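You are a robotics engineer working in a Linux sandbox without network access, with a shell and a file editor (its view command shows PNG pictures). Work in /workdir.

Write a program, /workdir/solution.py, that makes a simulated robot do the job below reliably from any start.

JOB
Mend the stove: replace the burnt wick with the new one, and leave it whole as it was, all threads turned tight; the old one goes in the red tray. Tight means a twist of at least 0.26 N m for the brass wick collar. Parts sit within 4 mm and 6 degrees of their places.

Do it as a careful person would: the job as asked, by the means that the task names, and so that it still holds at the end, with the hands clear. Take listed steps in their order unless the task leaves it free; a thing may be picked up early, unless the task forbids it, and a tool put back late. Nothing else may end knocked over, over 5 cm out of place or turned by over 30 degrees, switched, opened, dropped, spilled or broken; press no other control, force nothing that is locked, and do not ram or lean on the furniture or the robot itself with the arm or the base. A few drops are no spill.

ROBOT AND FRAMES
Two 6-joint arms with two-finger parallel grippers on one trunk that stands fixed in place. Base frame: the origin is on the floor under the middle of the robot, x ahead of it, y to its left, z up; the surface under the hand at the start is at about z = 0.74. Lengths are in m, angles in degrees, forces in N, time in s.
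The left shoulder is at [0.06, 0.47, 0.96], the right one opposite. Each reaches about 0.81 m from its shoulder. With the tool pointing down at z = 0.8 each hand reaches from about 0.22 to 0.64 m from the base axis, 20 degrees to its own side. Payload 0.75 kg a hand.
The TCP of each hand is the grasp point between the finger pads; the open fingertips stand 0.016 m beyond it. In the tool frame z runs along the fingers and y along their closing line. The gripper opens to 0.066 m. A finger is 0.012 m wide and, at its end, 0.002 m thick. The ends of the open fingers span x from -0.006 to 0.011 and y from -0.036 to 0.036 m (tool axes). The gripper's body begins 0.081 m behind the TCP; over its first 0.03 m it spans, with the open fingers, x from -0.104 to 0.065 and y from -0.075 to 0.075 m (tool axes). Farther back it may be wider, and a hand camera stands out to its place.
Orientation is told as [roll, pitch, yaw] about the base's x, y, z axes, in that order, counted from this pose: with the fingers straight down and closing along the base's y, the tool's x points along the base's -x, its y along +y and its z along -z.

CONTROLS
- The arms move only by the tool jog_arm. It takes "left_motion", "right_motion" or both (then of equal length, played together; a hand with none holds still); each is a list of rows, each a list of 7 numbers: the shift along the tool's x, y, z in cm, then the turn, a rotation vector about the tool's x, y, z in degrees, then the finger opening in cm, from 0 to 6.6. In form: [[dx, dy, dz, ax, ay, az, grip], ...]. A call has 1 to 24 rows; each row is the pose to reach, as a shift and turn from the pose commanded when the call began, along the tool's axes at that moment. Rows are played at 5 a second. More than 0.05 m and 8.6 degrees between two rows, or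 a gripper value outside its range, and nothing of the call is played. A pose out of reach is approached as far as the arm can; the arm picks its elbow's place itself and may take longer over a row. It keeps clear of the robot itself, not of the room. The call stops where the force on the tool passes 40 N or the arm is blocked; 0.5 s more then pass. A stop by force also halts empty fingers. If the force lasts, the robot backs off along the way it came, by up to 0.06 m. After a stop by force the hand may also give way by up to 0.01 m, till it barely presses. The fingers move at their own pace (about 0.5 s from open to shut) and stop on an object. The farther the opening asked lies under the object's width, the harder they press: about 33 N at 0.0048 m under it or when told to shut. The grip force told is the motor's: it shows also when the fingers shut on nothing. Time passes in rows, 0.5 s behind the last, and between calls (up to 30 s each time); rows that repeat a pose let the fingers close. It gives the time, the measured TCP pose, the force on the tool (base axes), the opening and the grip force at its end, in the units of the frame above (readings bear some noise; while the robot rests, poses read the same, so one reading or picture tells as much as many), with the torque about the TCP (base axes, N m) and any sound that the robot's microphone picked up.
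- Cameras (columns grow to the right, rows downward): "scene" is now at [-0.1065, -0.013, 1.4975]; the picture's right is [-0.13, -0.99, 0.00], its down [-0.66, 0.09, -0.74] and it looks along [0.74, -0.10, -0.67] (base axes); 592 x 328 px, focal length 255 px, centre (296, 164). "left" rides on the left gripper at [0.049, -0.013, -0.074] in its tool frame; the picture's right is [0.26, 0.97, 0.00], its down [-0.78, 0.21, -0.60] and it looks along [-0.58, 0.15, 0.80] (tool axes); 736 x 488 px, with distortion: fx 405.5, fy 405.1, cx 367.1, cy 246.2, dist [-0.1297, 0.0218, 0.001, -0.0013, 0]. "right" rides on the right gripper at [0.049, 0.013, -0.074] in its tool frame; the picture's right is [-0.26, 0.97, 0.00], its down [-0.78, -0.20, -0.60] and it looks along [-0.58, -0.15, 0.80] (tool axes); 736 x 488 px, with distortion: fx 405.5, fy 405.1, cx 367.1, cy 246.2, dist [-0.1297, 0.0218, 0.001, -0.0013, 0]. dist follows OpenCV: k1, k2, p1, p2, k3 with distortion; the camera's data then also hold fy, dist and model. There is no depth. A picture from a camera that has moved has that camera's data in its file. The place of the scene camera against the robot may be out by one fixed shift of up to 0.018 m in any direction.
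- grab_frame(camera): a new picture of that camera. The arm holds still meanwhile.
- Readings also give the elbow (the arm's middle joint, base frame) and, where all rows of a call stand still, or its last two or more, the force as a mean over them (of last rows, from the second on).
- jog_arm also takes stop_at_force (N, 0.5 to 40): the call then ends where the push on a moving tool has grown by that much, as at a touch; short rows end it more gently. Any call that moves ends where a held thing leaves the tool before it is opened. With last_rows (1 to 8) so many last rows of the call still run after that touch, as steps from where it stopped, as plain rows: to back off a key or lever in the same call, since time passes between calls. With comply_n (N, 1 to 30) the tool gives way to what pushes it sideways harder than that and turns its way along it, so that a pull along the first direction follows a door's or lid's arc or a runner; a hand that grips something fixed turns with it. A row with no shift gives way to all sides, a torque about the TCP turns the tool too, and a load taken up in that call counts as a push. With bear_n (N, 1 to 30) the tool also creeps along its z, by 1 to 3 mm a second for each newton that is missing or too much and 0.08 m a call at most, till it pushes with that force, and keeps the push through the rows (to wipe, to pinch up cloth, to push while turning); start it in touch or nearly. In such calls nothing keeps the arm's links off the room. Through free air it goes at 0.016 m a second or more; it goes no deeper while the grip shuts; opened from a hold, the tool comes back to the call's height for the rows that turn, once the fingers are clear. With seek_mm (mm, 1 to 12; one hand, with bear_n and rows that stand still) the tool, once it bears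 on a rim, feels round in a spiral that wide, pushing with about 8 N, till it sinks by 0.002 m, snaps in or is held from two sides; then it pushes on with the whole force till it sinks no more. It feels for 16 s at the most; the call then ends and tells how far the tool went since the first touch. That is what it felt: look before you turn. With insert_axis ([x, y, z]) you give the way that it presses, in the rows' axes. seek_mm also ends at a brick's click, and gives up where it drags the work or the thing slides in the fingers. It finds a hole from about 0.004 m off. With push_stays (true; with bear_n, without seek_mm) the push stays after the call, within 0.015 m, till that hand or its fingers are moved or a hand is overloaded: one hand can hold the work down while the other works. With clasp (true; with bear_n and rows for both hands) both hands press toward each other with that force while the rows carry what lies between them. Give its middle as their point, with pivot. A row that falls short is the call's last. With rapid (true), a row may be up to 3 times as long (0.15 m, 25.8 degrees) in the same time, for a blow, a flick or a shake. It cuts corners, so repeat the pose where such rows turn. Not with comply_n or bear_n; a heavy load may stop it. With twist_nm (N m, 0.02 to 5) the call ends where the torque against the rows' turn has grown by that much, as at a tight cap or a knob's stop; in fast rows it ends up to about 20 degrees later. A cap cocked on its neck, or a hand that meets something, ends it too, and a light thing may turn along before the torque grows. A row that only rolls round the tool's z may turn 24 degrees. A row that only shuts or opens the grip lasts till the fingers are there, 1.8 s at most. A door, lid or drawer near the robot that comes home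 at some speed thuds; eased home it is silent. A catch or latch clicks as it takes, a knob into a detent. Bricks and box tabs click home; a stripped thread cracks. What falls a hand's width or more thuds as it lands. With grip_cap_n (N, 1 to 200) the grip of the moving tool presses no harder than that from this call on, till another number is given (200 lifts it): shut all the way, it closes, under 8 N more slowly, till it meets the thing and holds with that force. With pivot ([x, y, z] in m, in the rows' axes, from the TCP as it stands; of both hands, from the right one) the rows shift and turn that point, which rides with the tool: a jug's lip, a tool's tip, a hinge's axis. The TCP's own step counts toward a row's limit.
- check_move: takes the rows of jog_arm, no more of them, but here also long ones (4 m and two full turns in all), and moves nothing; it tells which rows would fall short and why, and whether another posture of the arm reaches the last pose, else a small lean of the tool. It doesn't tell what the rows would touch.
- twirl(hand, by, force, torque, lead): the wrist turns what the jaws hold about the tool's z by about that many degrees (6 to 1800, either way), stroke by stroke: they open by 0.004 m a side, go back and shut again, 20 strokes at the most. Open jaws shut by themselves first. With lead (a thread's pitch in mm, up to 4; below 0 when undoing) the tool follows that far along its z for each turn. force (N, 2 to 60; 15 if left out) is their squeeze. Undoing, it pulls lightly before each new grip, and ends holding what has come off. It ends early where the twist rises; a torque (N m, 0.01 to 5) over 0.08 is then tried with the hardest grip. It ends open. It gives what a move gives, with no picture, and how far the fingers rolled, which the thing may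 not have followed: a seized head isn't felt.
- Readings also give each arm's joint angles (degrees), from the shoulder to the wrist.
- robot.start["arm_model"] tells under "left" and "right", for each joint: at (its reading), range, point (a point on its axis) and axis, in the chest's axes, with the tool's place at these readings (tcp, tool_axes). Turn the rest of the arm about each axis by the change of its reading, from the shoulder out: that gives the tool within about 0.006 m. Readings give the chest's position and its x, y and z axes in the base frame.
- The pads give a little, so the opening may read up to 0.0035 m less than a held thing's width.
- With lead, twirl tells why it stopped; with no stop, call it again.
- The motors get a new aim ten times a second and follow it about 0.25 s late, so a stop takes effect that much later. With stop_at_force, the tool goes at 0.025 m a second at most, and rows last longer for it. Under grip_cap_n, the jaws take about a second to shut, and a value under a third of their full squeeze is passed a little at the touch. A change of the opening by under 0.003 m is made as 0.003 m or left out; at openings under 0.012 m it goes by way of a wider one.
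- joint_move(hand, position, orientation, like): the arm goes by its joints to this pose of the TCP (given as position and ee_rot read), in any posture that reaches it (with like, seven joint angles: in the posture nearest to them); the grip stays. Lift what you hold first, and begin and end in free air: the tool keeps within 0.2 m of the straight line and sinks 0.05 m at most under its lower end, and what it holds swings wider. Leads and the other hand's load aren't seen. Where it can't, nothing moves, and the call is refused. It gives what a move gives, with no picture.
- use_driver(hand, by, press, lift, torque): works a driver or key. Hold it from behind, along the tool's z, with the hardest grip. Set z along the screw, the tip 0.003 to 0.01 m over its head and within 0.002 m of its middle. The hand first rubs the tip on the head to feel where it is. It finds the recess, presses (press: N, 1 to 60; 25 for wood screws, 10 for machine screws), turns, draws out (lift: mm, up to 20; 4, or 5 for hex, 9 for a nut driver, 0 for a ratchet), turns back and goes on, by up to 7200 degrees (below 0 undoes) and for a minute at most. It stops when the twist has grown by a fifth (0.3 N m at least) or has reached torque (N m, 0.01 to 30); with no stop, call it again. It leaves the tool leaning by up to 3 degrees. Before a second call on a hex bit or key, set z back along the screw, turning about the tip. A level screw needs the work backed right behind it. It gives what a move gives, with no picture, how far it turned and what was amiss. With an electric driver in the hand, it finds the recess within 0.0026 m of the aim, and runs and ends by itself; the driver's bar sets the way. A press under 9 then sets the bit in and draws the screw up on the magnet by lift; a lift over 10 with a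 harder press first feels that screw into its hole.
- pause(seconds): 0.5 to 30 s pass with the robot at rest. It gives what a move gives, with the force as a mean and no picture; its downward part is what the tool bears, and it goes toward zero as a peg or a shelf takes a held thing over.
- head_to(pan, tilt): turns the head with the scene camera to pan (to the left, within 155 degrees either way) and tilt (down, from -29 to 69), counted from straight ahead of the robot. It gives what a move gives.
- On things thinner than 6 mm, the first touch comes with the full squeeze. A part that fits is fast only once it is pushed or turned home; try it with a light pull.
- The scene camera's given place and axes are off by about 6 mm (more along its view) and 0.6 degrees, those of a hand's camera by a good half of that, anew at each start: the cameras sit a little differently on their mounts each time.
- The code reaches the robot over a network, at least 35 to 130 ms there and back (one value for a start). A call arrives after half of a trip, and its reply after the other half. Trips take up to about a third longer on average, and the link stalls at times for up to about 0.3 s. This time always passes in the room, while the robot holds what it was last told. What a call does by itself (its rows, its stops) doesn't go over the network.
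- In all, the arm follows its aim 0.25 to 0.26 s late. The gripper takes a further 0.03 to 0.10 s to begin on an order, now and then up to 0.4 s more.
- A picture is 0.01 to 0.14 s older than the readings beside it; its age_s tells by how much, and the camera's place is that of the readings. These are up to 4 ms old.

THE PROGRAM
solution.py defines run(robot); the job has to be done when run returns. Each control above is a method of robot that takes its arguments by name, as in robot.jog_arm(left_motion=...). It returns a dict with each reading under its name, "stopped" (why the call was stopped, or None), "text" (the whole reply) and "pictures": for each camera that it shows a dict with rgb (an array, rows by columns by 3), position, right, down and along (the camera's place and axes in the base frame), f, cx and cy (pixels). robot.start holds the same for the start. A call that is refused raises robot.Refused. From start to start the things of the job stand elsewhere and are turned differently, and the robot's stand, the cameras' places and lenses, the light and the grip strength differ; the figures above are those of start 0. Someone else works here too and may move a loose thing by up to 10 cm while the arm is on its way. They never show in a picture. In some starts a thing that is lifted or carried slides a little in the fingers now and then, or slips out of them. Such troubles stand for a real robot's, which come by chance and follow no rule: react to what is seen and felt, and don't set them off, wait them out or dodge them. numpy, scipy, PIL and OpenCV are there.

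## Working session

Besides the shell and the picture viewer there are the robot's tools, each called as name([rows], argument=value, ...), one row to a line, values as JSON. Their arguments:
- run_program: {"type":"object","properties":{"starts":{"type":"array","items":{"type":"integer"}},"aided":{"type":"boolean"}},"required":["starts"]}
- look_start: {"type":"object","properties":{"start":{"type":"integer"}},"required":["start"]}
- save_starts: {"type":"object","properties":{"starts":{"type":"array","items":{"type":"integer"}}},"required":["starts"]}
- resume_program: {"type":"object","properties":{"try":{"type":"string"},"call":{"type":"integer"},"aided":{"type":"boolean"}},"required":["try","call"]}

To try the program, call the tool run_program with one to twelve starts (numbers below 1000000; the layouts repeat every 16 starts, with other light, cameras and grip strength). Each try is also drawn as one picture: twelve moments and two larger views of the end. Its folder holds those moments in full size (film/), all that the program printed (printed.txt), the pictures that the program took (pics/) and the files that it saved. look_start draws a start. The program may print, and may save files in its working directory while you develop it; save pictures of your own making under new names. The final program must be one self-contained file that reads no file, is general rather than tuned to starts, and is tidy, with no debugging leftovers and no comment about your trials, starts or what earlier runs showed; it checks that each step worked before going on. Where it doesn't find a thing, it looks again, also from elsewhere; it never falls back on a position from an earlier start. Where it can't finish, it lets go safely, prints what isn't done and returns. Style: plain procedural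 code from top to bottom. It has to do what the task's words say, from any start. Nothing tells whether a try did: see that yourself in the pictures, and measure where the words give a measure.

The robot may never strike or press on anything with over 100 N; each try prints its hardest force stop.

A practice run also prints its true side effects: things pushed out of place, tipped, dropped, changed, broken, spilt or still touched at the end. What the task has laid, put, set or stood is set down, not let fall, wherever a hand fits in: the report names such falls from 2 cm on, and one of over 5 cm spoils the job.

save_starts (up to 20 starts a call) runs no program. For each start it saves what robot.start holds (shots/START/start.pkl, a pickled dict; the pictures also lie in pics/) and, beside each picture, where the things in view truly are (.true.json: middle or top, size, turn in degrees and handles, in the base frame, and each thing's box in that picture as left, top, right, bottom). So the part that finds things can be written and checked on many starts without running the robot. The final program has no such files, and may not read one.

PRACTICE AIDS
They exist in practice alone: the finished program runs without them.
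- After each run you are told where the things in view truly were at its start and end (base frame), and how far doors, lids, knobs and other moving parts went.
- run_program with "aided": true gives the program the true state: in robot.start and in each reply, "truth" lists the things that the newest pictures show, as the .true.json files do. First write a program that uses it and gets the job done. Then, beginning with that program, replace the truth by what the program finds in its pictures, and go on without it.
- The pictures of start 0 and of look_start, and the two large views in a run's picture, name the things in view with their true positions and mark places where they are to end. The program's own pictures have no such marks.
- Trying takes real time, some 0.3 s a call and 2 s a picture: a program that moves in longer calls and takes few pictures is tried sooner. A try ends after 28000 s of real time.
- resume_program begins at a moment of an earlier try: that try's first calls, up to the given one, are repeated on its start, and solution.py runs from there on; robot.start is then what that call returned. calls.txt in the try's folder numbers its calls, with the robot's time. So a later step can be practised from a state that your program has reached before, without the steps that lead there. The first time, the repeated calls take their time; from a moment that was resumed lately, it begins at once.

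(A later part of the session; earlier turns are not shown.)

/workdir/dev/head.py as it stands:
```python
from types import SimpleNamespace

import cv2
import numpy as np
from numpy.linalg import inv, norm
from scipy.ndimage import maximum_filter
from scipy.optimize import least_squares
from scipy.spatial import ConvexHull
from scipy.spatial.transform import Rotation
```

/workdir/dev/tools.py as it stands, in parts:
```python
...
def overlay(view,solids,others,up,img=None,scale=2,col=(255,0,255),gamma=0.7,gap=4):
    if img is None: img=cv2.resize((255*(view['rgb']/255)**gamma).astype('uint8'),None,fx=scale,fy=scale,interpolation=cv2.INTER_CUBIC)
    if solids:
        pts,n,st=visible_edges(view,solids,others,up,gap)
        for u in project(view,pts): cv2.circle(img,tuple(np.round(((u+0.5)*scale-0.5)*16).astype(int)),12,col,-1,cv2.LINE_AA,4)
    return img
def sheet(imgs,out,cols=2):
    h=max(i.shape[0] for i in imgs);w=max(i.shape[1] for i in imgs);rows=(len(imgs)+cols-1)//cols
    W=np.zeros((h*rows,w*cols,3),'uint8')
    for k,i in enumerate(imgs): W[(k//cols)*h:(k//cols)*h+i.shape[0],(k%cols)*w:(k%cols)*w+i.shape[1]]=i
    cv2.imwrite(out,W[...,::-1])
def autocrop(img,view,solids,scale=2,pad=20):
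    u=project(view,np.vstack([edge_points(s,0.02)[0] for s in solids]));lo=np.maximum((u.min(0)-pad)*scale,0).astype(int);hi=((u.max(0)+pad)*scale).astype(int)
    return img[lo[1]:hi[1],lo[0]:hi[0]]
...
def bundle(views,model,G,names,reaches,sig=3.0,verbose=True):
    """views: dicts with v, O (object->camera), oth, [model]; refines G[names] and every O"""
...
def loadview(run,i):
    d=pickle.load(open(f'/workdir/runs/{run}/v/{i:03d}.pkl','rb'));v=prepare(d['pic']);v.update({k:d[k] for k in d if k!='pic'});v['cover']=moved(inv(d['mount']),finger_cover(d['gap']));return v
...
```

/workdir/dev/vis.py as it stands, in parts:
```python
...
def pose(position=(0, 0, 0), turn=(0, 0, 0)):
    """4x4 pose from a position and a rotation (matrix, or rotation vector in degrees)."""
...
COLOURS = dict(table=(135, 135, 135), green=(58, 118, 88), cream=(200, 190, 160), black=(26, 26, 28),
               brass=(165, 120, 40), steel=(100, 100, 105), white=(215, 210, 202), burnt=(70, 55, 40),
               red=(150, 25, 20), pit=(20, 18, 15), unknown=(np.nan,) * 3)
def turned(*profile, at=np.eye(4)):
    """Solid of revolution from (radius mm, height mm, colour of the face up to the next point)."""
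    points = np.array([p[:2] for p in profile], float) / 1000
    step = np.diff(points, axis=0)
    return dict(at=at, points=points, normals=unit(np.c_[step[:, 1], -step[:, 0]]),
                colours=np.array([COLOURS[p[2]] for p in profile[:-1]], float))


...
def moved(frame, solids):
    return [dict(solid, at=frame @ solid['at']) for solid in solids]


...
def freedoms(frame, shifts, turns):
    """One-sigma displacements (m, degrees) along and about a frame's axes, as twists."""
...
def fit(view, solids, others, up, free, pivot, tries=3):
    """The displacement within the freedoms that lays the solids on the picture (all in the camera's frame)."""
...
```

```bash
cd /workdir && cat dev/kin.py dev/ctl.py dev/parts.py
```

```text
# ---------------------------------------------------------------- arm model

def arm_chain(start, hand):
    """The six joints' axes and the tool's pose at one set of joint angles, in the base frame."""
    model = start['arm_model'][hand]
    chest = pose(start['chest position'], Rotation.from_matrix(np.transpose(start['chest axes'])).as_matrix())
    real = [k for k, axis in enumerate(model['axis']) if norm(axis) > 0.5]
    tool = pose(model['tcp'], Rotation.from_matrix(np.transpose(model['tool_axes'])).as_matrix())
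    return dict(real=real, at=np.array(model['at'])[real], range=np.array(model['range'])[real],
                points=apply(chest, np.array(model['point'])[real]),
                axes=unit(np.array(model['axis'])[real]) @ chest[:3, :3].T, tool=chest @ tool)


def forward(chain, angles):
    """The tool's pose at these joint angles, with each joint's point and axis there."""
    turns = Rotation.from_rotvec(chain['axes'] * (angles - chain['at'])[:, None], degrees=True).as_matrix()
    frame, points, axes = np.eye(4), [], []
    for point, axis, turn in zip(chain['points'], chain['axes'], turns):
        points.append(apply(frame, point))
        axes.append(frame[:3, :3] @ axis)
        frame = frame @ pose(point - turn @ point, turn)
    return frame @ chain['tool'], np.array(points), np.array(axes)


def gap_between(frame, goal):
    """Shift (m) and turn (degrees) that take frame to goal, in the base's axes."""
    return goal[:3, 3] - frame[:3, 3], turn_of(goal @ inv(frame))


def inverse(chain, goal, angles):
    """Joint angles near the given ones that put the tool at goal; None if there are none."""
    angles = np.array(angles, float)
    for _ in range(60):
        tool, points, axes = forward(chain, angles)
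        shift, turn = gap_between(tool, goal)
        if norm(shift) < 2e-5 and norm(turn) < 0.01:
            return angles
        slopes = np.c_[np.cross(axes, tool[:3, 3] - points), 0.2 * axes].T
        step = np.degrees(np.linalg.solve(slopes.T @ slopes + 1e-6 * np.eye(6),
                                          slopes.T @ np.r_[shift, 0.2 * np.radians(turn)]))
        angles += step * min(1, 15 / np.abs(step).max())
        angles[2] = max(angles[2], STRAIGHT_ELBOW)
    return None
# ---------------------------------------------------------------- moving

DOWN = np.diag([-1.0, 1.0, -1.0])                       # the tool's axes with the fingers straight down
STRAIGHT_ELBOW = 13.0
FRICTION = np.array([0.30, 0.65, 0.35, 0.12, 0.15, 0.15])   # degrees by which a moving joint trails its command
OPEN = 6.6

world = SimpleNamespace()


class Trouble(Exception):
    """A step that did not work."""


def read_pose(reply, hand):
    return pose(reply[hand + '_position'], Rotation.from_euler('xyz', reply[hand + '_ee_rot'], degrees=True).as_matrix() @ DOWN)


def camera_pose(picture):
    axes = np.transpose([picture['right'], picture['down'], picture['along']])
    return pose(picture['position'], Rotation.from_matrix(axes).as_matrix())


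def new_arm(start, hand):
    arm = SimpleNamespace(name=hand, chain=arm_chain(start, hand), offsets=np.zeros(6), shift=np.zeros(3),
                          opening=OPEN, trim=np.zeros(6), held=[],
                          mount=inv(read_pose(start, hand)) @ camera_pose(start['pictures'][hand]))
    arm.mount[:3, 3] = 0.0486, -0.013 if hand == 'left' else 0.013, -0.0743
    take_reading(arm, start)
    rebase(arm)
    return arm


def take_reading(arm, reply):
    """Notes the joint angles (refined by the finer pose reading), the finger gap and the force."""
    angles = np.array(reply[arm.name + '_joint angles'])[arm.chain['real']]
    tool, points, axes = forward(arm.chain, angles)
    shift, turn = gap_between(tool, read_pose(reply, arm.name))
    slopes = np.c_[np.cross(axes, tool[:3, 3] - points), 0.5 * axes].T
    arm.angles = angles + np.degrees(np.linalg.solve(slopes.T @ slopes + 0.2 * np.eye(6),
                                                     slopes.T @ np.r_[shift, 0.5 * np.radians(turn)]))
    arm.gap = reply[arm.name + '_finger_gap']
    arm.force = np.array(reply[arm.name + '_force'])


def sag(arm, angles):
    """Degrees by which each joint's command has to lead it against gravity."""
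    tool, points, axes = forward(arm.chain, angles)
    levers = np.cross(tool[:3, 3] - points, [0, 0, 1.0])
    return (levers * axes).sum(1) * np.array([0, 2.1, 1.7, 1.5, 1.5, 0]) + arm.trim


def rebase(arm):
    """After a move that the robot ended by itself, takes the command to be where the arm rests."""
    arm.trim = np.zeros(6)
    arm.command = arm.angles + sag(arm, arm.angles)
    arm.aim = arm.angles.copy()


def call(control, **arguments):
    reply = getattr(world.robot, control)(**arguments)
    for arm in world.arms.values():
        take_reading(arm, reply)
    return reply


def tool_at(arm, angles):
    return pose(arm.shift) @ forward(arm.chain, angles + arm.offsets)[0]


def tool(arm):
    """Where the tool truly is, by the calibrated arm model."""
    return tool_at(arm, arm.angles)


def angles_for(arm, goal, near=None):
    """The joint readings that put the tool at goal, or None if it is out of comfortable reach."""
    near = arm.aim if near is None else near
    angles = inverse(arm.chain, pose(-arm.shift) @ goal, near + arm.offsets)
    if angles is None:
        return None
    angles = angles - arm.offsets
    low, high = arm.chain['range'].T
    inside = np.all((angles > low + 3) & (angles < high - 3))
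    return angles if inside and angles[2] > 19 and angles[4] < 119 else None


def play(arm, commands, **options):
    """Sends joint commands as rows of jog_arm; gives the last reply."""
    for first in range(0, len(commands), 24):
        chunk = commands[first:first + 24]
        origin = inv(forward(arm.chain, arm.command)[0])
        steps = [origin @ forward(arm.chain, angles)[0] for angles in chunk]
        rows = [np.r_[100 * step[:3, 3], turn_of(step), arm.opening].tolist() for step in steps]
        reply = call('jog_arm', **{arm.name + '_motion': rows}, **options)
        arm.command = chunk[-1]
        if reply['stopped'] or any('out of reach' in key for key in reply):
            rebase(arm)
            break
    return reply


def route(arm, goals, step, near=None):
    """Joint angles along straight lines through the goals, `step` metres a row; None if out of reach."""
    path = [arm.aim if near is None else near]
    for goal in goals:
        here = tool_at(arm, path[-1])
        shift, turn = gap_between(here, goal)
        count = int(max(1, np.ceil(norm(shift) / step), np.ceil(norm(turn) / min(7, 280 * step))))
        for k in np.arange(1, count + 1) / count:
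            path.append(angles_for(arm, pose(here[:3, 3] + k * shift, pose(turn=k * turn)[:3, :3] @ here[:3, :3]), path[-1]))
            if path[-1] is None:
                return None


def follow(arm, path, **options):
    """Plays a joint path, leading each joint by its friction, and leaves the command mid-way in the dead band."""
    heading = np.clip(np.diff(np.vstack([arm.angles, path[1:]]), axis=0) / 0.08, -1, 1)
    commands = [angles + sag(arm, angles) + FRICTION * way for angles, way in zip(path[1:], heading)]
    rest = path[-1] + sag(arm, path[-1])
    way = np.where(heading[-1] < 0, -1, 1)
    commands += [rest + FRICTION * way * k for k in (1, 1, -0.9, -0.9, 0)]
    arm.aim = path[-1]
    return play(arm, commands, **options)


def move(arm, *goals, step=0.025, within=None, **options):
    """Straight moves of the tool; with `within` (m) it corrects itself till it is that close."""
    path = route(arm, goals, step)
    if path is None:
        raise Trouble(f'the {arm.name} hand cannot reach {np.round(goals[-1][:3, 3], 3)}')
    reply = follow(arm, path, **options)
    for _ in range(5 if within else 0):
        shift, turn = gap_between(tool(arm), goals[-1])
        if reply['stopped'] or norm(shift) + 0.05 * np.radians(norm(turn)) < within:
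            break
        arm.trim += 0.8 * (path[-1] - arm.angles)
        reply = follow(arm, path[[-1, -1]])
    return reply


def set_fingers(arm, opening, force=200):
    arm.opening = opening
    return play(arm, [arm.command] * 4, grip_cap_n=force)


def hand_pose(position, yaw=0.0, lean=0.0, spin=0.0):
    """Tool pose with the fingers leaning forward by `lean` toward the heading `yaw`, spun about themselves."""
    return pose(position, Rotation.from_euler('ZYZ', [yaw, -lean, spin], degrees=True).as_matrix() @ DOWN)


def heading_to(arm, place):
    """The direction (degrees) from the arm's shoulder to a place."""
    away = np.asarray(place)[:2] - arm.chain['points'][1][:2]
    return np.degrees(np.arctan2(away[1], away[0]))


def viewing_pose(arm, target, distance, elevation, yaw):
    """Tool pose from which the hand camera looks at target, heading `yaw` and down by `elevation`."""
    axes = Rotation.from_euler('ZY', [yaw, elevation], degrees=True).as_matrix() @ [[0, 0, 1], [1, 0, 0], [0, 1, 0]]
    return pose(target - distance * axes[:, 2], axes) @ inv(arm.mount)


# ---------------------------------------------------------------- hand cameras

def finger_cover(gap, margin=1.0):
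    """Solids, in the tool's frame, that take in all of the fingers that the hand camera can see."""
    m = margin
    wedge = [(8 + m, -m, 16 + m), (-2 - m, -m, 16 + m), (8 + m, 1.7 + m, 16 + m), (-2 - m, 1.7 + m, 16 + m),
             (-20 - m, -m, -70), (-20 - m, 30, -70), (19.5 + m, 26 + m, -40), (19.5 + m, -m, -40), (19.5, 30, -70)]
    knuckle = [(x, y, z) for x, z in ((18, -34), (24 + m, -38), (27.5 + m, -45), (26 + m, -53), (18, -70), (5, -70))
               for y in (3 - m, 26 + m)]
    return [hull([(x, side * y, z) for x, y, z in corners], 'unknown', pose((0, side * gap / 2, 0)))
            for side in (1, -1) for corners in (wedge, knuckle)]


def finger_tips(gap):
    """The exact shape of the fingers' ends, in the tool's frame."""
    tip = [(7.9, 0, 16), (-1.9, 0, 16), (7.9, 1.7, 16), (-1.9, 1.7, 16),
           (14.5, 0, -16), (-8.6, 0, -16), (14.5, 15.2, -16), (-8.6, 15.2, -16)]
    shaft = [(15.5, -1, -14), (-9.6, -1, -14), (15.5, 16, -14), (-9.6, 16, -14), (30, -1, -60), (-20, -1, -60), (30, 36, -60), (-20, 36, -60)]
    return [[hull([(x, side * y, z) for x, y, z in corners], colour, pose((0, side * gap / 2, 0))) for side in (1, -1)]
            for corners, colour in ((tip, 'black'), (shaft, 'unknown'))]


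def look(arm):
    """A picture of the hand camera, with its pose and what hides parts of it."""
    view = prepare(world.robot.grab_frame(camera=arm.name)['pictures'][arm.name])
    view.update(pose=tool(arm) @ arm.mount, angles=arm.angles.copy(), cover=moved(inv(arm.mount), finger_cover(arm.gap)))
    return view


def calibrate_mount(arm):
    """Finds the camera's place on the hand from the open fingers in its picture."""
    view = look(arm)
    tool_seen = inv(arm.mount)
    tips, shafts = (moved(tool_seen, solids) for solids in finger_tips(arm.gap))
    best = None
    for depth in (-0.005, 0, 0.005):
        start = pose((0, 0, depth))
        result = fit(view, moved(start, tips), moved(start, shafts), np.array([0, 0, -1.0]),
                     freedoms(np.eye(4), 0.003, 0.3), tool_seen[:3, 3])
        if best is None or result['share'] > best[0]:
            best = result['share'], inv(result['motion'] @ start @ tool_seen)
    if best[0] < 0.4:
        return False
    arm.mount = best[1]
    return True


def locate(view, solids, frame, free, others=(), tries=3):
    """Fits solids that lie near `frame`; `free` are twists in the base frame. Gives the fit, with the new frame."""
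    camera = inv(view['pose'])
    axes, origin = camera[:3, :3], camera[:3, 3]
    spins = free[:, 3:] @ axes.T
    twists = np.c_[free[:, :3] @ axes.T + np.cross(origin, spins), spins]
    result = fit(view, moved(camera @ frame, solids), view['cover'] + moved(camera, list(others)),
                 axes[:, 2], twists, (camera @ frame)[:3, 3], tries)
    result['frame'] = view['pose'] @ result['motion'] @ camera @ frame
    return result


def calibrate_arm(arm, sightings, stove):
    """Joint offsets and the stove's pose that best explain the stove's poses seen from the hand camera."""
    def unpack(x):
        return x[:6], x[6:9], pose(stove[:3, 3] + x[9:12], (0, 0, x[12])) @ pose(turn=stove[:3, :3])

    def misses(x):
        offsets, shift, place = unpack(x)
        out, drift = [offsets / (0.5, 0.5, 0.5, 3, 3, 3), [(place[2, 3] - TABLE) / 0.003]], []
        for angles, seen in sightings:
            true_tool = pose(shift) @ forward(arm.chain, angles + offsets)[0]
            gap, turn = gap_between(true_tool @ arm.mount @ seen, place)
            out += [gap / 0.0007, turn / (0.2, 0.2, 0.3)]
            drift.append(true_tool[:3, 3] - forward(arm.chain, angles)[0][:3, 3])
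        return np.concatenate(out + [np.mean(drift, 0) / 0.004])

    solution = least_squares(misses, np.zeros(13), loss='soft_l1', f_scale=2, x_scale=[1] * 6 + [0.003] * 6 + [1])
    arm.offsets, arm.shift, place = unpack(solution.x)
    return place, np.sqrt(np.mean(solution.fun ** 2))
# ---------------------------------------------------------------- the stove's parts (mm, z up from the tank's foot)

TABLE = 0.74
TANK = [turned((80, 8, 'green'), (85, 11, 'cream'), (85, 14, 'green'), (85, 46, 'green'), (73, 54, 'green'), (69, 56, 'green'), (0, 56)),
        turned((0, 105.5, 'brass'), (10.8, 105.5, 'brass'), (10.8, 109.5, 'brass'), (0, 109.5), at=pose((0, 0, 0.0384), (0, -90, 0)))]
CHIMNEY = [turned((69.1, 56, 'green'), (69.1, 60.6, 'cream'), (69.1, 141.5, 'green'), (69.1, 145.4, 'cream'), (68, 152, 'cream'),
                  (38, 152, 'black'), (38, 163, 'black'), (30, 163, 'black'), (30, 150, 'unknown'), (0, 150))] + [
    box((-6.6, 6.6), (side * 66, side * 101.7), (107, 126.7), 'black') for side in (1, -1)]
PLATE = [turned((38.4, 152, 'green'), (82, 152, 'green'), (82, 172, 'green'), (76.1, 172, 'green'), (76.1, 159, 'green'),
                (38.4, 159, 'green'), (38.4, 152))]
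REST = [turned((75, 159, 'black'), (75, 166.2, 'black'), (64.2, 166.2, 'black'), (64.2, 159))] + [
    box((18.5, 73.4), (-3.2, 3.2), (166.2, 187), 'black', pose(turn=(0, 0, 45 + 90 * k))) for k in range(4)]
```

```bash
cd /workdir && cat dev/dbg.py dev/tools.py dev/e5.py dev/e6.py dev/mk.sh dev/mock.py dev/show.py dev/t2.py
```

```text
import pickle, time, os
np.set_printoptions(precision=4,suppress=True,linewidth=200)
def P(*a): open('dbg.txt','a').write(' '.join(str(x) for x in a)+'\n')
DBG=SimpleNamespace(n=0,calls=0,views=[],t=0,truth=None)
def fmt(T): return f"{(T[:3,3]*1000).round(1)} {turn_of(T).round(1)}"
def fmtt(T): return f"{(T[:3,3]*1000).round(1)} {Rotation.from_matrix(T[:3,:3]@DOWN).as_euler('xyz',degrees=True).round(1)}"
class Spy:
    def __init__(s,r): s.r=r;s.start=r.start;s.Refused=r.Refused
    def __getattr__(s,k):
        def f(**kw):
            t0=time.time();r=getattr(s.r,k)(**kw);DBG.calls+=1;open('times.txt','a').write(f"{DBG.calls} {k} {time.time()-t0:.2f} {r.get('time_s',DBG.t)-DBG.t:.2f} {time.time():.1f}\n")
            if 'time_s' in r: DBG.t=r['time_s']
            if r.get('truth'): DBG.truth={x['name']:x for x in r['truth']}
            ex={a:b for a,b in r.items() if not a.startswith(('left_','right_','chest','head pan','time_s','text','pictures','truth','stopped','taken')) and 'joints allow' not in a}
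            if r.get('stopped') or ex: P('  #',DBG.calls,k,'stopped:',r.get('stopped'),ex)
            return r
        return f
_look=look
def look(arm,tag=''):
    v=_look(arm);DBG.n+=1;v['id']=DBG.n
    os.makedirs('v',exist_ok=True)
    pickle.dump(dict(pic=dict(rgb=v['rgb'].astype('uint8'),f=v['focal'][0],fy=v['focal'][1],cx=v['centre'][0],cy=v['centre'][1],dist=v['dist']),pose=v['pose'],angles=v['angles'],mount=arm.mount,gap=arm.gap,hand=arm.name,tag=tag,truth=DBG.truth,call=DBG.calls,stove=getattr(world,'stove',None)),open(f'v/{DBG.n:03d}.pkl','wb'))
    P('  look',DBG.n,arm.name,tag,'call',DBG.calls,'t',DBG.t)
    return v
def status(arm,tag=''):
    s,t=gap_between(tool_at(arm,arm.aim),tool(arm))
    P(tag,'call',DBG.calls,'t',DBG.t,fmtt(tool(arm)),'err',(s*1000).round(1),t.round(1),'F',arm.force,'gap',arm.gap,'trim',arm.trim.round(2))
def tr(*names):
    for n,x in (DBG.truth or {}).items():
        if any(k in n for k in names): P('   truth',n,x.get('centre'),'size',x.get('size'),'yaw',x.get('yaw'),'tilt',x.get('tilt'),x.get('foot_top_z'))
def save_state(tag):
    pickle.dump({k:v for k,v in vars(world).items() if k!='robot'},open(f'state_{tag}.pkl','wb'));P('STATE',tag,'call',DBG.calls)
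def load_state(robot,path,calls=0):
    for k,v in pickle.load(open(path,'rb')).items(): setattr(world,k,v)
    world.robot=Spy(robot);DBG.calls=calls

_follow=follow
def follow(arm,path,**o):
    a0=arm.angles.copy();r=_follow(arm,path,**o)
    open('follow.txt','a').write(f"{DBG.calls} {arm.name[0]} n={len(path)} last={np.round(path[-1]-(a0 if len(path)==2 else path[-2]),2)} err={np.round(arm.angles-path[-1],2)} lag={np.round(arm.command-arm.angles,2)} q={np.round(arm.angles,0)}\n")
    return r
def at(r,ang,z,base=None):
    base=world.stove if base is None else base
    return apply(base,[r*np.cos(np.radians(ang)),r*np.sin(np.radians(ang)),z])
def up(T,dz): return pose([0,0,dz])@T
import pickle,sys,time
exec(open('/workdir/dev/head.py').read());exec(open('/workdir/dev/vis.py').read());exec(open('/workdir/dev/kin.py').read());STRAIGHT_ELBOW=13.
np.set_printoptions(precision=4,suppress=True,linewidth=170)
R0=np.diag([-1.,1.,-1.])
def rot(rpy): return Rotation.from_euler('xyz',rpy,degrees=True).as_matrix()@R0
def campose(p):
    u,_,vt=np.linalg.svd(np.array([p['right'],p['down'],p['along']]).T);return pose(p['position'],u@vt)
MOUNT={'left':pose([0.0486,-0.013,-0.0743],Rotation.from_matrix([[0.2559,-0.7758,-0.5767],[0.9667,0.2053,0.1528],[0,-0.5966,0.8025]]).as_matrix()),
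'right':pose([0.0486,0.013,-0.0743],Rotation.from_matrix([[-0.2559,-0.7758,-0.5767],[0.9667,-0.2053,-0.1528],[0,-0.5966,0.8025]]).as_matrix())}
def finger_cover(gap,m=1.0):
    out=[]
    for s in(1,-1):
        at=pose([0,s*gap/2,0])
        out.append(hull([(x,s*y,z) for x,y,z in [(8+m,-m,16+m),(-2-m,-m,16+m),(8+m,1.7+m,16+m),(-2-m,1.7+m,16+m),(-20-m,-m,-70),(-20-m,30,-70),(19.5+m,26+m,-40),(19.5+m,5-m,-40),(10,-m,-70),(19.5,30,-70)]],'unknown',at))
        out.append(hull([(x,s*y,z) for x,z in [(18,-34),(24+m,-38),(27.5+m,-45),(26+m,-53),(18,-70),(5,-70)] for y in (4.5-m,26+m)],'unknown',at))
    return out
def overlay(view,solids,others,up,img=None,scale=2,col=(255,0,255),gamma=0.7,gap=4):
    if img is None: img=cv2.resize((255*(view['rgb']/255)**gamma).astype('uint8'),None,fx=scale,fy=scale,interpolation=cv2.INTER_CUBIC)
    if solids:
        pts,n,st=visible_edges(view,solids,others,up,gap)
        for u in project(view,pts): cv2.circle(img,tuple(np.round(((u+0.5)*scale-0.5)*16).astype(int)),12,col,-1,cv2.LINE_AA,4)
    return img
def sheet(imgs,out,cols=2):
    h=max(i.shape[0] for i in imgs);w=max(i.shape[1] for i in imgs);rows=(len(imgs)+cols-1)//cols
    W=np.zeros((h*rows,w*cols,3),'uint8')
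    for k,i in enumerate(imgs): W[(k//cols)*h:(k//cols)*h+i.shape[0],(k%cols)*w:(k%cols)*w+i.shape[1]]=i
    cv2.imwrite(out,W[...,::-1])
def autocrop(img,view,solids,scale=2,pad=20):
    u=project(view,np.vstack([edge_points(s,0.02)[0] for s in solids]));lo=np.maximum((u.min(0)-pad)*scale,0).astype(int);hi=((u.max(0)+pad)*scale).astype(int)
    return img[lo[1]:hi[1],lo[0]:hi[0]]
from scipy.spatial import cKDTree
MOUNTS=pickle.load(open('/workdir/dev/mounts.pkl','rb'))
def mount_of(start,h):
    c=MOUNTS[(start,h)];return pose(MOUNT[h][:3,3]+c[:3]/1000+[0.003,0,0],MOUNT[h][:3,:3]@pose(turn=c[3:])[:3,:3])
def bundle(views,model,G,names,reaches,sig=3.0,verbose=True):
    """views: dicts with v, O (object->camera), oth, [model]; refines G[names] and every O"""
    G0=dict(G);n=len(names)
    for reach in reaches:
        H=np.eye(n)/sig**2;b=np.array([G0[k]-G[k] for k in names])/sig**2;keep=[];sh=[]
        mods={}
        for w in views:
            m=w.get('model',model)
            if m not in mods: mods[m]=[m(G)]+[m(dict(G,**{k:G[k]+0.002})) for k in names]
            ms=mods[m];v,O=w['v'],w['O'];sp=7/v['focal'][0]
            allp=lambda s:np.vstack([edge_points(x,sp)[0] for x in moved(O,s)])
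            pts,nr,st=visible_edges(v,moved(O,ms[0]),w['oth'],w.get('up',O[:3,2]));A=allp(ms[0]);idx=cKDTree(A).query(pts)[1];u=project(v,pts)
            Jg=np.zeros((len(pts),n))
            for j in range(n):
                B=allp(ms[j+1])
                if len(B)==len(A): Jg[:,j]=np.clip(((project(v,B[idx])-u)*nr).sum(1)/0.002,-8,8)
            free=freedoms(O,0.01,5);Jp=np.einsum('nak,na->nk',image_motion(v,pts,free),nr)
            off=np.linspace(-reach,reach,2*int(max(2*reach,6))+1)
            pr=response(v,'coarse' if reach>7 else 'fine',u[:,None]+off[:,None]*nr[:,None],nr,st)
            pk=np.where((pr[:,1:-1]>=pr[:,:-2])&(pr[:,1:-1]>pr[:,2:]),pr[:,1:-1],0);be=(np.sqrt(np.maximum(pk,0))*np.exp(-.5*(off[1:-1]/reach)**2)).argmax(1);r=np.arange(len(pts))
            a0,a1,a2=(pr[r,be+k] for k in range(3));miss=off[be+1]+np.clip(.5*(a0-a2)/np.minimum(a0-2*a1+a2,-1e-6),-1,1)*(off[1]-off[0])
            s=np.clip((pk[r,be]-.03)/.15,0,1);wd=max(0.7,reach/2);W=s/(1+(miss/wd)**2)**2/4
            Hpp=Jp.T@(W[:,None]*Jp)+np.eye(6);Hpg=Jp.T@(W[:,None]*Jg);bp=Jp.T@(W*miss);Hi=inv(Hpp)
            H+=Jg.T@(W[:,None]*Jg)-Hpg.T@Hi@Hpg;b+=Jg.T@(W*miss)-Hpg.T@Hi@bp;keep.append((Hi,Hpg,bp,free));w['share']=(s*np.exp(-.5*miss**2)).mean();sh.append(w['share'])
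        d=np.linalg.solve(H,b) if n else np.zeros(0)
        for k,x in zip(names,d):G[k]+=x
        for w,(Hi,Hpg,bp,free) in zip(views,keep): w['O']=displacement(free,Hi@(bp-Hpg@d),w['O'][:3,3])@w['O']
        if verbose: print(reach,np.mean(sh).round(3),end='; ',flush=True)
    sd=np.sqrt(np.diag(inv(H)))
    print();print(', '.join(f'{k}={G[k]:.1f}'+('?' if s>0.5 else '') for k,s in zip(names,sd)))
exec(open('/workdir/dev/ctl.py').read());TABLE=0.74
def loadview(run,i):
    d=pickle.load(open(f'/workdir/runs/{run}/v/{i:03d}.pkl','rb'));v=prepare(d['pic']);v.update({k:d[k] for k in d if k!='pic'});v['cover']=moved(inv(d['mount']),finger_cover(d['gap']));return v
def show(run,ids,out='pics/m.png',cols=2,gamma=0.75,scale=1.0):
    ims=[]
    for i in ids:
        d=pickle.load(open(f'/workdir/runs/{run}/v/{i:03d}.pkl','rb'));im=np.ascontiguousarray((255*(d['pic']['rgb']/255)**gamma).astype('uint8')[::-1,::-1])
        im=cv2.resize(im,None,fx=scale,fy=scale,interpolation=cv2.INTER_AREA if scale<1 else cv2.INTER_CUBIC)
        cv2.putText(im,f"{i} {d['hand']} {d['tag']}",(4,14),0,0.5,(255,255,0),1);ims.append(im)
    sheet(ims,out,cols)
def setup(robot):
    world.robot=Spy(robot)
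    world.arms={h:new_arm(robot.start,h) for h in('left','right')}
    L,R=world.arms['left'],world.arms['right']
    T={x['name']:x for x in robot.start['truth']}
    stove=pose([*T['stove chimney']['centre'][:2],TABLE]);c=stove[:3,3]
    move(R,hand_pose([0.33,-0.25,1.03],20));
    move(L,hand_pose([0.33,c[1]+0.25,1.03]),hand_pose([0.36,c[1]+0.3,0.90],0,-10));P(calibrate_mount(L),fmt(L.mount))
    P(calibrate_mount(R),fmt(R.mount))
    move(L,hand_pose([0.33,c[1]+0.25,1.03]))
    sight=[];az=heading_to(L,c)
    for d,el,yaw in [(0.30,45,az-35),(0.28,60,az),(0.30,38,az),(0.30,48,az+35)]:
        move(L,viewing_pose(L,c+[0,0,0.11],d,el,yaw));status(L);v=look(L,'cal')
        r=locate(v,TANK+CHIMNEY+PLATE+REST,stove,freedoms(v['pose'],0.008,3));P(r['share'],r['count'],fmt(r['frame']))
        sight.append((L.angles.copy(),inv(v['pose'])@r['frame']))
    world.stove,rms=calibrate_arm(L,sight,stove);P('cal',rms,L.offsets,L.shift,fmt(world.stove))
    move(R,viewing_pose(R,c+[0,0,0.14],0.33,22,70));look(R,'watch')
def at(r,ang,z,base=None):
    base=world.stove if base is None else base
    return apply(base,[r*np.cos(np.radians(ang)),r*np.sin(np.radians(ang)),z])
def up(T,dz): return pose([0,0,dz])@T
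def run(robot):
    setup(robot);L,R=world.arms['left'],world.arms['right'];c=world.stove[:3,3]
    save_state('cal')
    g=hand_pose(at(0.032,135,0.184),-45)
    set_fingers(L,3.0)
    move(L,up(g,0.04),within=0.001);status(L,'above');look(L,'above rest')
    move(L,g,step=0.01,within=0.001);status(L,'at');look(R,'at rest')
    set_fingers(L,0);status(L,'shut')
    move(L,up(g,0.04),step=0.01);status(L,'lifted');look(L,'lifted');look(R,'lifted');tr('rest','plate')
    D=pose([0.50-c[0],0.52,0])
    move(L,up(D@g,0.04),up(D@g,-0.14));status(L,'over');look(L,'over table');tr('rest')
    move(L,up(D@g,-0.160),step=0.005);status(L,'down')
    set_fingers(L,3.0);move(L,up(D@g,-0.05));set_fingers(L,6.6);look(L,'parked');tr('rest')
    move(L,up(D@g,0.05))
    az=heading_to(L,c)
    move(L,viewing_pose(L,c+[0,0,0.13],0.26,55,az));look(L,'plate on')
    save_state('rest')
    g=hand_pose(at(0.079,az+180,0.177),az-90)
    set_fingers(L,3.0)
    move(L,up(g,0.04),within=0.001);status(L,'above');look(L,'above plate')
    move(L,g,step=0.01,within=0.001);status(L,'at');look(R,'at plate')
    set_fingers(L,0);status(L,'shut')
    move(L,up(g,0.04),step=0.01);status(L,'lifted');look(L,'lifted');look(R,'lifted');tr('chimney','plate')
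    save_state('platelift')
def run(robot):
    load_state(robot,'/workdir/runs/007_start0/state_platelift.pkl',60)
    L,R=world.arms['left'],world.arms['right'];c=world.stove[:3,3];az=heading_to(L,c)
    g=hand_pose(at(0.079,az+180,0.177),az-90)
    def carry(p):
        return pose([p[0],p[1],c[2]],[0,0,heading_to(L,p)-az])@pose(-c)
    D=carry([0.345,c[1]+0.53])
    move(L,up(D@g,0.04),up(D@g,-0.135));status(L,'over');look(L,'over table');tr('plate')
    move(L,up(D@g,-0.152),step=0.005);status(L,'down')
    set_fingers(L,3.0);L.opening=6.6;move(L,up(D@g,-0.05));look(L,'parked');tr('plate')
    move(L,up(D@g,0.05),viewing_pose(L,c+[0,0,0.13],0.24,55,az));look(L,'chimney on');look(R,'chimney')
    save_state('plate')
    g=hand_pose(at(0.034,az+180,0.169),az-90)@pose([-0.003,0,0])
    L.opening=3.0
    move(L,up(g,0.03),within=0.001);status(L,'above')
    move(L,g,step=0.01,within=0.001);status(L,'at')
    set_fingers(L,0);status(L,'shut')
    move(L,up(g,0.03),step=0.01);status(L,'lifted');look(L,'lifted');look(R,'lifted');tr('chimney','cone')
    back=pose(-0.015*np.array([np.cos(np.radians(az)),np.sin(np.radians(az)),0]))
    move(L,up(back@g,0.06),up(back@g,0.115),step=0.01);status(L,'lifted');look(L,'lifted');look(R,'lifted');tr('chimney','cone')
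    D=carry([0.55,c[1]+0.30])
    move(L,up(D@back@g,0.115),up(D@g,-0.035));status(L,'over');look(L,'over table');tr('chimney')
    move(L,up(D@g,-0.056),step=0.005);status(L,'down')
    set_fingers(L,3.0);L.opening=6.6;move(L,up(D@g,0.06));look(L,'parked');tr('chimney')
    save_state('chimney')
    look(R,'cone')
    for d,el,yaw in [(0.2,65,az),(0.22,45,az-20),(0.24,28,az)]:
        move(L,viewing_pose(L,c+[0,0,0.09],d,el,yaw));look(L,'cone');tr('cone','tank','collar','spread','wick')
    save_state('cone')
#!/bin/bash
cd /workdir/dev; cat head.py vis.py kin.py ctl.py parts.py dbg.py "$@" > ../solution.py
import sys,pickle,os,runpy,numpy as np
from scipy.spatial.transform import Rotation
def make(ns,start):
    class Robot:
        class Refused(Exception): pass
        def __init__(s): s.start=start;s.t=0
        def reply(s):
            r=dict(stopped=None,time_s=round(s.t,1),pictures=start['pictures'])
            for h,a in ns['world'].arms.items():
                T=ns['forward'](a.chain,a.aim)[0];q=np.zeros(7);q[a.chain['real']]=a.aim
                r.update({h+'_position':T[:3,3],h+'_ee_rot':Rotation.from_matrix(T[:3,:3]@ns['DOWN']).as_euler('xyz',degrees=True),h+'_joint angles':q,h+'_finger_gap':a.opening/100,h+'_force':[0,0,0]})
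            return r
        def __getattr__(s,k):
            def f(**kw):
                for m in('left_motion','right_motion'):
                    if m in kw: s.t+=0.6+0.2*len(kw[m])
                return s.reply()
            return f
    return Robot()
os.makedirs('/tmp/mock',exist_ok=True);os.chdir('/tmp/mock');os.system('rm -f *.txt')
ns={};exec(compile(open('/workdir/solution.py').read(),'solution.py','exec'),ns)
r=make(ns,pickle.load(open(f'/workdir/shots/{sys.argv[1] if len(sys.argv)>1 else 0}/start.pkl','rb')));ns['run'](r);print('mock ok, sim time',r.t)
exec(open('/workdir/dev/tools.py').read())
show(sys.argv[1],[int(a) for a in sys.argv[4:]],cols=int(sys.argv[2]),scale=float(sys.argv[3]))
exec(open('dev/tools.py').read());exec(open('dev/geo.py').read())
G.update(cz0=61.,cz1=143.,cz2=147.,ph=37.,nr=35.,rri=62.,bo=72.,bi=19.,fa=-47.,k0=106.,k1=110.,kr=11.,f0=93.,f1=101.,fr=11.)
views=[]
for run,st,y,ids in [('004_start4',4,0.3,(5,6,7)),('005_start1',1,.25,(4,5,6,7,8,9,10,11,12)),('005_start5',5,.3,(4,6,8,9,10,11))]:
    L=pickle.load(open(f'runs/{run}/log.pkl','rb'))
    for i in ids:
        l=L[i];v=prepare(l['pic']);O=inv(campose(l['pic']))@pose([0.55,y,0.74]);oth=moved(inv(mount_of(st,'left')),finger_cover(0.066))
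        r=fit(v,moved(O,stove(G)),oth,O[:3,2],freedoms(np.eye(4),0.008,3),O[:3,3]);print(round(r['share'],2),end=' ')
        views.append(dict(v=v,O=r['motion']@O,oth=oth))
names=[k for k in G if k not in('pr','pz','bz','pz0','ft')]
bundle(views,stove,G,names,[8,7,7,6,6,5,5,4,4,3,3,3,2,2]);print([round(w['share'],2) for w in views])
pickle.dump((G,[w['O'] for w in views]),open('dev/g1.pkl','wb'))
ims=[autocrop(overlay(w['v'],moved(w['O'],stove(G)),w['oth'],w['O'][:3,2]),w['v'],moved(w['O'],stove(G)),pad=8)[::-1,::-1] for w in (views[0],views[2])]
sheet(ims,'pics/m.png')
```

```bash
cd /workdir && python3 dev/show.py 009_start0 2 1.0 11 12 13 14 && cat runs/009_start0/dbg.txt | tail -40; ls runs/009_start0; cat shots/0/pics/*scene*.true.json 2>/dev/null | head -c 5000; ls shots/0 shots/0/pics
```

```text
  look 3 left chimney on call 70 t 130.4
  look 4 right chimney call 71 t 130.4
STATE plate call 71
above call 75 t 140.2 [520.8 163.1 938.7] [  -0.2    0.1 -123.5] err [ 0.5 -0.2 -0.1] [ 0.2  0.1 -0.2] F [ 1.8 -1.1 -0.1] gap 0.0298 trim [ 0.05 -0.14 -0.2  -0.04  0.16 -0.15]
at call 77 t 144.2 [519.9 163.3 909.2] [  -0.1   -0.1 -123.5] err [-0.4  0.   0.4] [-0.   0.1 -0.1] F [ 0.2 -0.5  0.6] gap 0.0298 trim [ 0.02 -0.17 -0.1   0.08  0.28 -0.01]
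shut call 78 t 145.9 [518.8 164.8 909.4] [  -0.6    0.1 -123.5] err [-1.5  1.5  0.5] [ 0.4  0.4 -0.1] F [-3.2  2.2 -0.1] gap 0.0036 trim [ 0.02 -0.17 -0.1   0.08  0.28 -0.01]
lifted call 79 t 148.3 [518.5 164.8 935.6] [  -0.9    0.  -123.4] err [-1.8  1.6 -3.2] [ 0.5  0.8 -0. ] F [-0.7  0.7 -2.2] gap 0.0036 trim [ 0.02 -0.17 -0.1   0.08  0.28 -0.01]
  look 5 left lifted call 80 t 148.3
  look 6 right lifted call 81 t 148.3
   truth burner cone [0.55, 0.15, 0.844] size [0.08, 0.08, 0.083] yaw -90.0 tilt 0 [0.803, 0.886]
   truth stove chimney [0.55, 0.15, 0.876] size [0.204, 0.138, 0.108] yaw -91.0 tilt 0 [0.822, 0.931]
lifted call 82 t 152.3 [ 506.5  172.8 1021.3] [  -0.9   -0.1 -123.4] err [-1.2  1.3 -2.5] [ 0.4  0.8 -0. ] F [-1.7  2.1 -3.9] gap 0.0036 trim [ 0.02 -0.17 -0.1   0.08  0.28 -0.01]
  look 7 left lifted call 83 t 152.3
  look 8 right lifted call 84 t 152.3
   truth burner cone [0.55, 0.15, 0.844] size [0.08, 0.08, 0.083] yaw -90.0 tilt 0 [0.803, 0.886]
   truth stove chimney [0.538, 0.158, 0.962] size [0.204, 0.138, 0.108] yaw -91.0 tilt 0 [0.907, 1.017]
over call 85 t 157.9 [513.1 446.3 871.7] [ -0.8   0.  -92.5] err [-2.8  0.7 -2.2] [0.  0.8 0.2] F [-1.5  0.4 -3.2] gap 0.0034 trim [ 0.02 -0.17 -0.1   0.08  0.28 -0.01]
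  look 9 left over table call 86 t 157.9
   truth stove chimney [0.548, 0.45, 0.813] size [0.204, 0.138, 0.108] yaw -60.0 tilt 1 [0.758, 0.868]
down call 87 t 160.7 [515.2 445.9 852.7] [ -0.4  -0.1 -92.6] err [-0.7  0.3 -0.1] [-0.1  0.4  0.1] F [ 2.6 -0.5 -1.9] gap 0.0034 trim [ 0.02 -0.17 -0.1   0.08  0.28 -0.01]
  look 10 left parked call 90 t 164.9
   truth stove chimney [0.551, 0.45, 0.794] size [0.204, 0.138, 0.108] yaw -60.0 tilt 0 [0.74, 0.848]
STATE chimney call 90
  look 11 right cone call 91 t 164.9
  look 12 left cone call 93 t 169.1
   truth new wick [0.382, 0.047, 0.763] size [0.047, 0.047, 0.046] yaw -6.0 tilt 0 [0.74, 0.786]
   truth flame spreader [0.55, 0.15, 0.86] size [0.045, 0.045, 0.04] yaw -90.0 tilt 0 [0.84, 0.88]
   truth burner cone [0.55, 0.15, 0.844] size [0.08, 0.08, 0.083] yaw -90.0 tilt 0 [0.803, 0.886]
   truth paraffin stove tank [0.539, 0.151, 0.799] size [0.174, 0.195, 0.118] yaw -90.0 tilt 0 [0.74, 0.858]
  look 13 left cone call 95 t 171.9
   truth new wick [0.382, 0.047, 0.763] size [0.047, 0.047, 0.046] yaw -6.0 tilt 0 [0.74, 0.786]
   truth flame spreader [0.55, 0.15, 0.86] size [0.045, 0.045, 0.04] yaw -90.0 tilt 0 [0.84, 0.88]
   truth burner cone [0.55, 0.15, 0.844] size [0.08, 0.08, 0.083] yaw -90.0 tilt 0 [0.803, 0.886]
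   truth paraffin stove tank [0.539, 0.151, 0.799] size [0.174, 0.195, 0.118] yaw -90.0 tilt 0 [0.74, 0.858]
  look 14 left cone call 97 t 174.4
   truth new wick [0.382, 0.047, 0.763] size [0.047, 0.047, 0.046] yaw -6.0 tilt 0 [0.74, 0.786]
   truth flame spreader [0.55, 0.15, 0.86] size [0.045, 0.045, 0.04] yaw -90.0 tilt 0 [0.84, 0.88]
   truth burner cone [0.55, 0.15, 0.844] size [0.08, 0.08, 0.083] yaw -90.0 tilt 0 [0.803, 0.886]
   truth paraffin stove tank [0.539, 0.151, 0.799] size [0.174, 0.195, 0.118] yaw -90.0 tilt 0 [0.74, 0.858]
STATE cone call 97
calls.txt
dbg.txt
film
film.png
follow.txt
pics
printed.txt
solution.py
state_chimney.pkl
state_cone.pkl
state_plate.pkl
times.txt
v
{"time_s": 0.0, "things": [{"name": "new wick", "centre": [0.382, 0.047, 0.763], "size": [0.047, 0.047, 0.046], "yaw": -6.0, "tilt": 0, "foot_top_z": [0.74, 0.786], "box": [249, 224, 263, 244]}, {"name": "flame spreader", "centre": [0.55, 0.15, 0.86], "size": [0.045, 0.045, 0.04], "yaw": -90.0, "tilt": 0, "foot_top_z": [0.84, 0.88], "box": [215, 172, 225, 178]}, {"name": "burner cone", "centre": [0.55, 0.15, 0.844], "size": [0.08, 0.08, 0.083], "yaw": -90.0, "tilt": 0, "foot_top_z": [0.803, 0.886]}, {"name": "stove chimney", "centre": [0.55, 0.15, 0.85], "size": [0.204, 0.138, 0.108], "yaw": -90.0, "tilt": 0, "foot_top_z": [0.796, 0.904], "handles": [[0.55, 0.239, 0.857], [0.55, 0.061, 0.857]], "box": [191, 164, 252, 207]}, {"name": "stove top plate", "centre": [0.55, 0.15, 0.902], "size": [0.164, 0.164, 0.02], "yaw": -90.0, "tilt": 0, "foot_top_z": [0.892, 0.912], "box": [193, 154, 244, 191]}, {"name": "iron pan rest", "centre": [0.55, 0.15, 0.913], "size": [0.149, 0.149, 0.028], "yaw": -90.0, "tilt": 0, "foot_top_z": [0.899, 0.927], "box": [204, 154, 241, 186]}, {"name": "stove scrap",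 "top": [0.544, -0.225, 0.744], "size": [0.104, 0.104], "yaw": -123.0}, {"name": "red tray", "centre": [0.544, -0.225, 0.755], "size": [0.11, 0.11, 0.03], "yaw": -123.0, "tilt": 0, "foot_top_z": [0.74, 0.77], "box": [308, 175, 343, 206]}, {"name": "paraffin stove tank", "centre": [0.538, 0.151, 0.799], "size": [0.174, 0.195, 0.118], "yaw": -90.0, "tilt": 0, "foot_top_z": [0.74, 0.858], "box": [199, 182, 250, 222]}]}shots/0:
pics
start.pkl

shots/0/pics:
000_left.json
000_left.png
000_left.true.json
000_right.json
000_right.png
000_right.true.json
000_scene.json
000_scene.png
000_scene.true.json
```

View /workdir/pics/m.png

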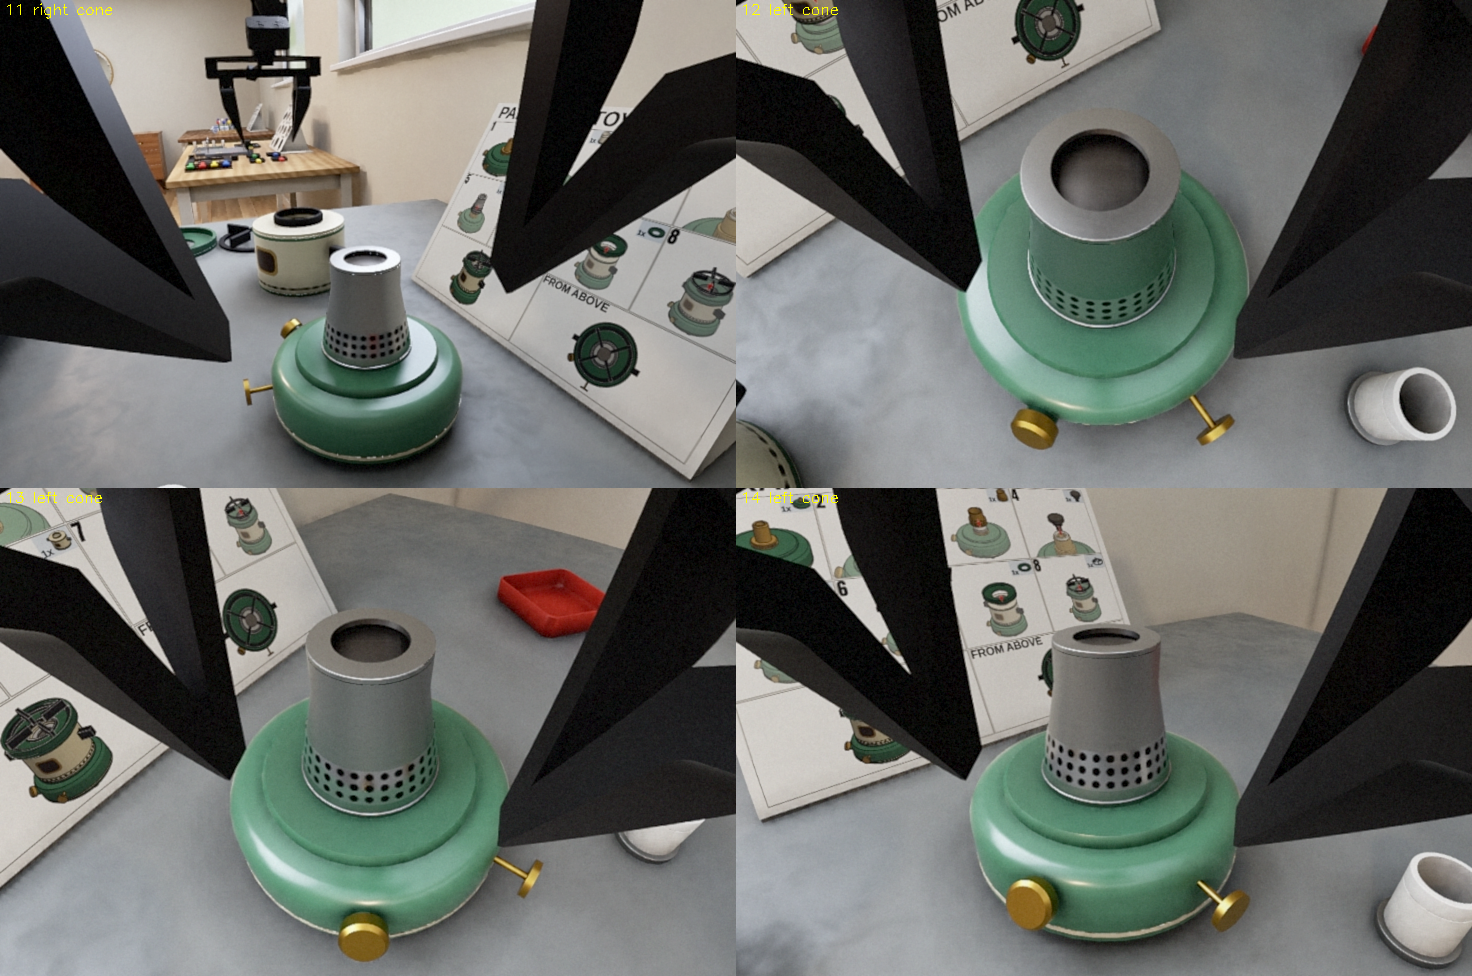

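View /workdir/start0/pics/000_scene.png

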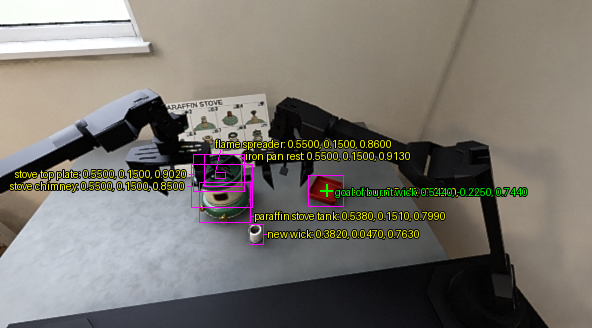

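```bash
cd /workdir && cat > dev/t7.py <<'EOF'
exec(open('dev/tools.py').read())
COLOURS['steel']=(125,125,128)
G=dict(tr=85.,tb=8.,s0=11.,s1=14.,sh=42.,s2r=82.,s2z=50.,s3r=73.,s3z=55.,str=64.,st0=56.,st1=63.,k0=105.5,k1=109.5,kr=10.8,kz=38.4,
 c0r=40.,c1r=31.,c1z=120.,c2r=30.,c2z=146.,chr=18.,chz=142.,fa=-48.,f0=86.,f1=96.,fr=12.,ft=35.,fz=0.)
def model(g):
    return [turned((80,g['tb'],'green'),(g['tr'],g['s0'],'cream'),(g['tr'],g['s1'],'green'),(g['tr'],g['sh'],'green'),(g['s2r'],g['s2z'],'green'),(g['s3r'],g['s3z'],'green'),(g['str'],g['st0'],'green'),(g['str'],g['st1'],'green'),(0,g['st1'])),
      turned((0,g['k0'],'brass'),(g['kr'],g['k0'],'brass'),(g['kr'],g['k1'],'brass'),(0,g['k1']),at=pose((0,0,g['kz']/1000),(0,-90,0))),
      turned((0,g['f0'],'brass'),(g['fr'],g['f0'],'brass'),(g['fr'],g['f1'],'brass'),(0,g['f1']),at=pose(turn=(0,0,g['fa']))@pose((0,0,g['fz']/1000),(0,-90+g['ft'],0))),
      turned((g['c0r'],g['st1'],'steel'),(g['c1r'],g['c1z'],'steel'),(g['c2r'],g['c2z'],'steel'),(g['chr'],g['c2z'],'pit'),(g['chr'],g['chz'],'pit'),(0,g['chz']))]
views=[]
for i in (11,12,13,14):
    v=loadview('009_start0',i);O=inv(v['pose'])@v['stove'];oth=v['cover']
    if i==11:
        r=fit(v,moved(O,model(G)),oth,O[:3,2],freedoms(np.eye(4),0.008,3),O[:3,3]);print(round(r['share'],2),end=' ');O=r['motion']@O
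    views.append(dict(v=v,O=O,oth=oth))
if len(sys.argv)>1:
    names=[k for k in G if k not in('st1','kz','tr')]
    bundle(views,model,G,names,[8,7,7,6,6,5,5,4,4,3,3,3,2,2]);print([round(w['share'],2) for w in views])
    for w in views: print((inv(w['v']['stove'])@w['v']['pose']@w['O'])[:3,3]*1000)
ims=[autocrop(overlay(w['v'],moved(w['O'],model(G)),w['oth'],w['O'][:3,2]),w['v'],moved(w['O'],model(G)),pad=8)[::-1,::-1] for w in views]
sheet(ims,'pics/m.png')
EOF
python3 dev/t7.py
```

```text
0.59 
```

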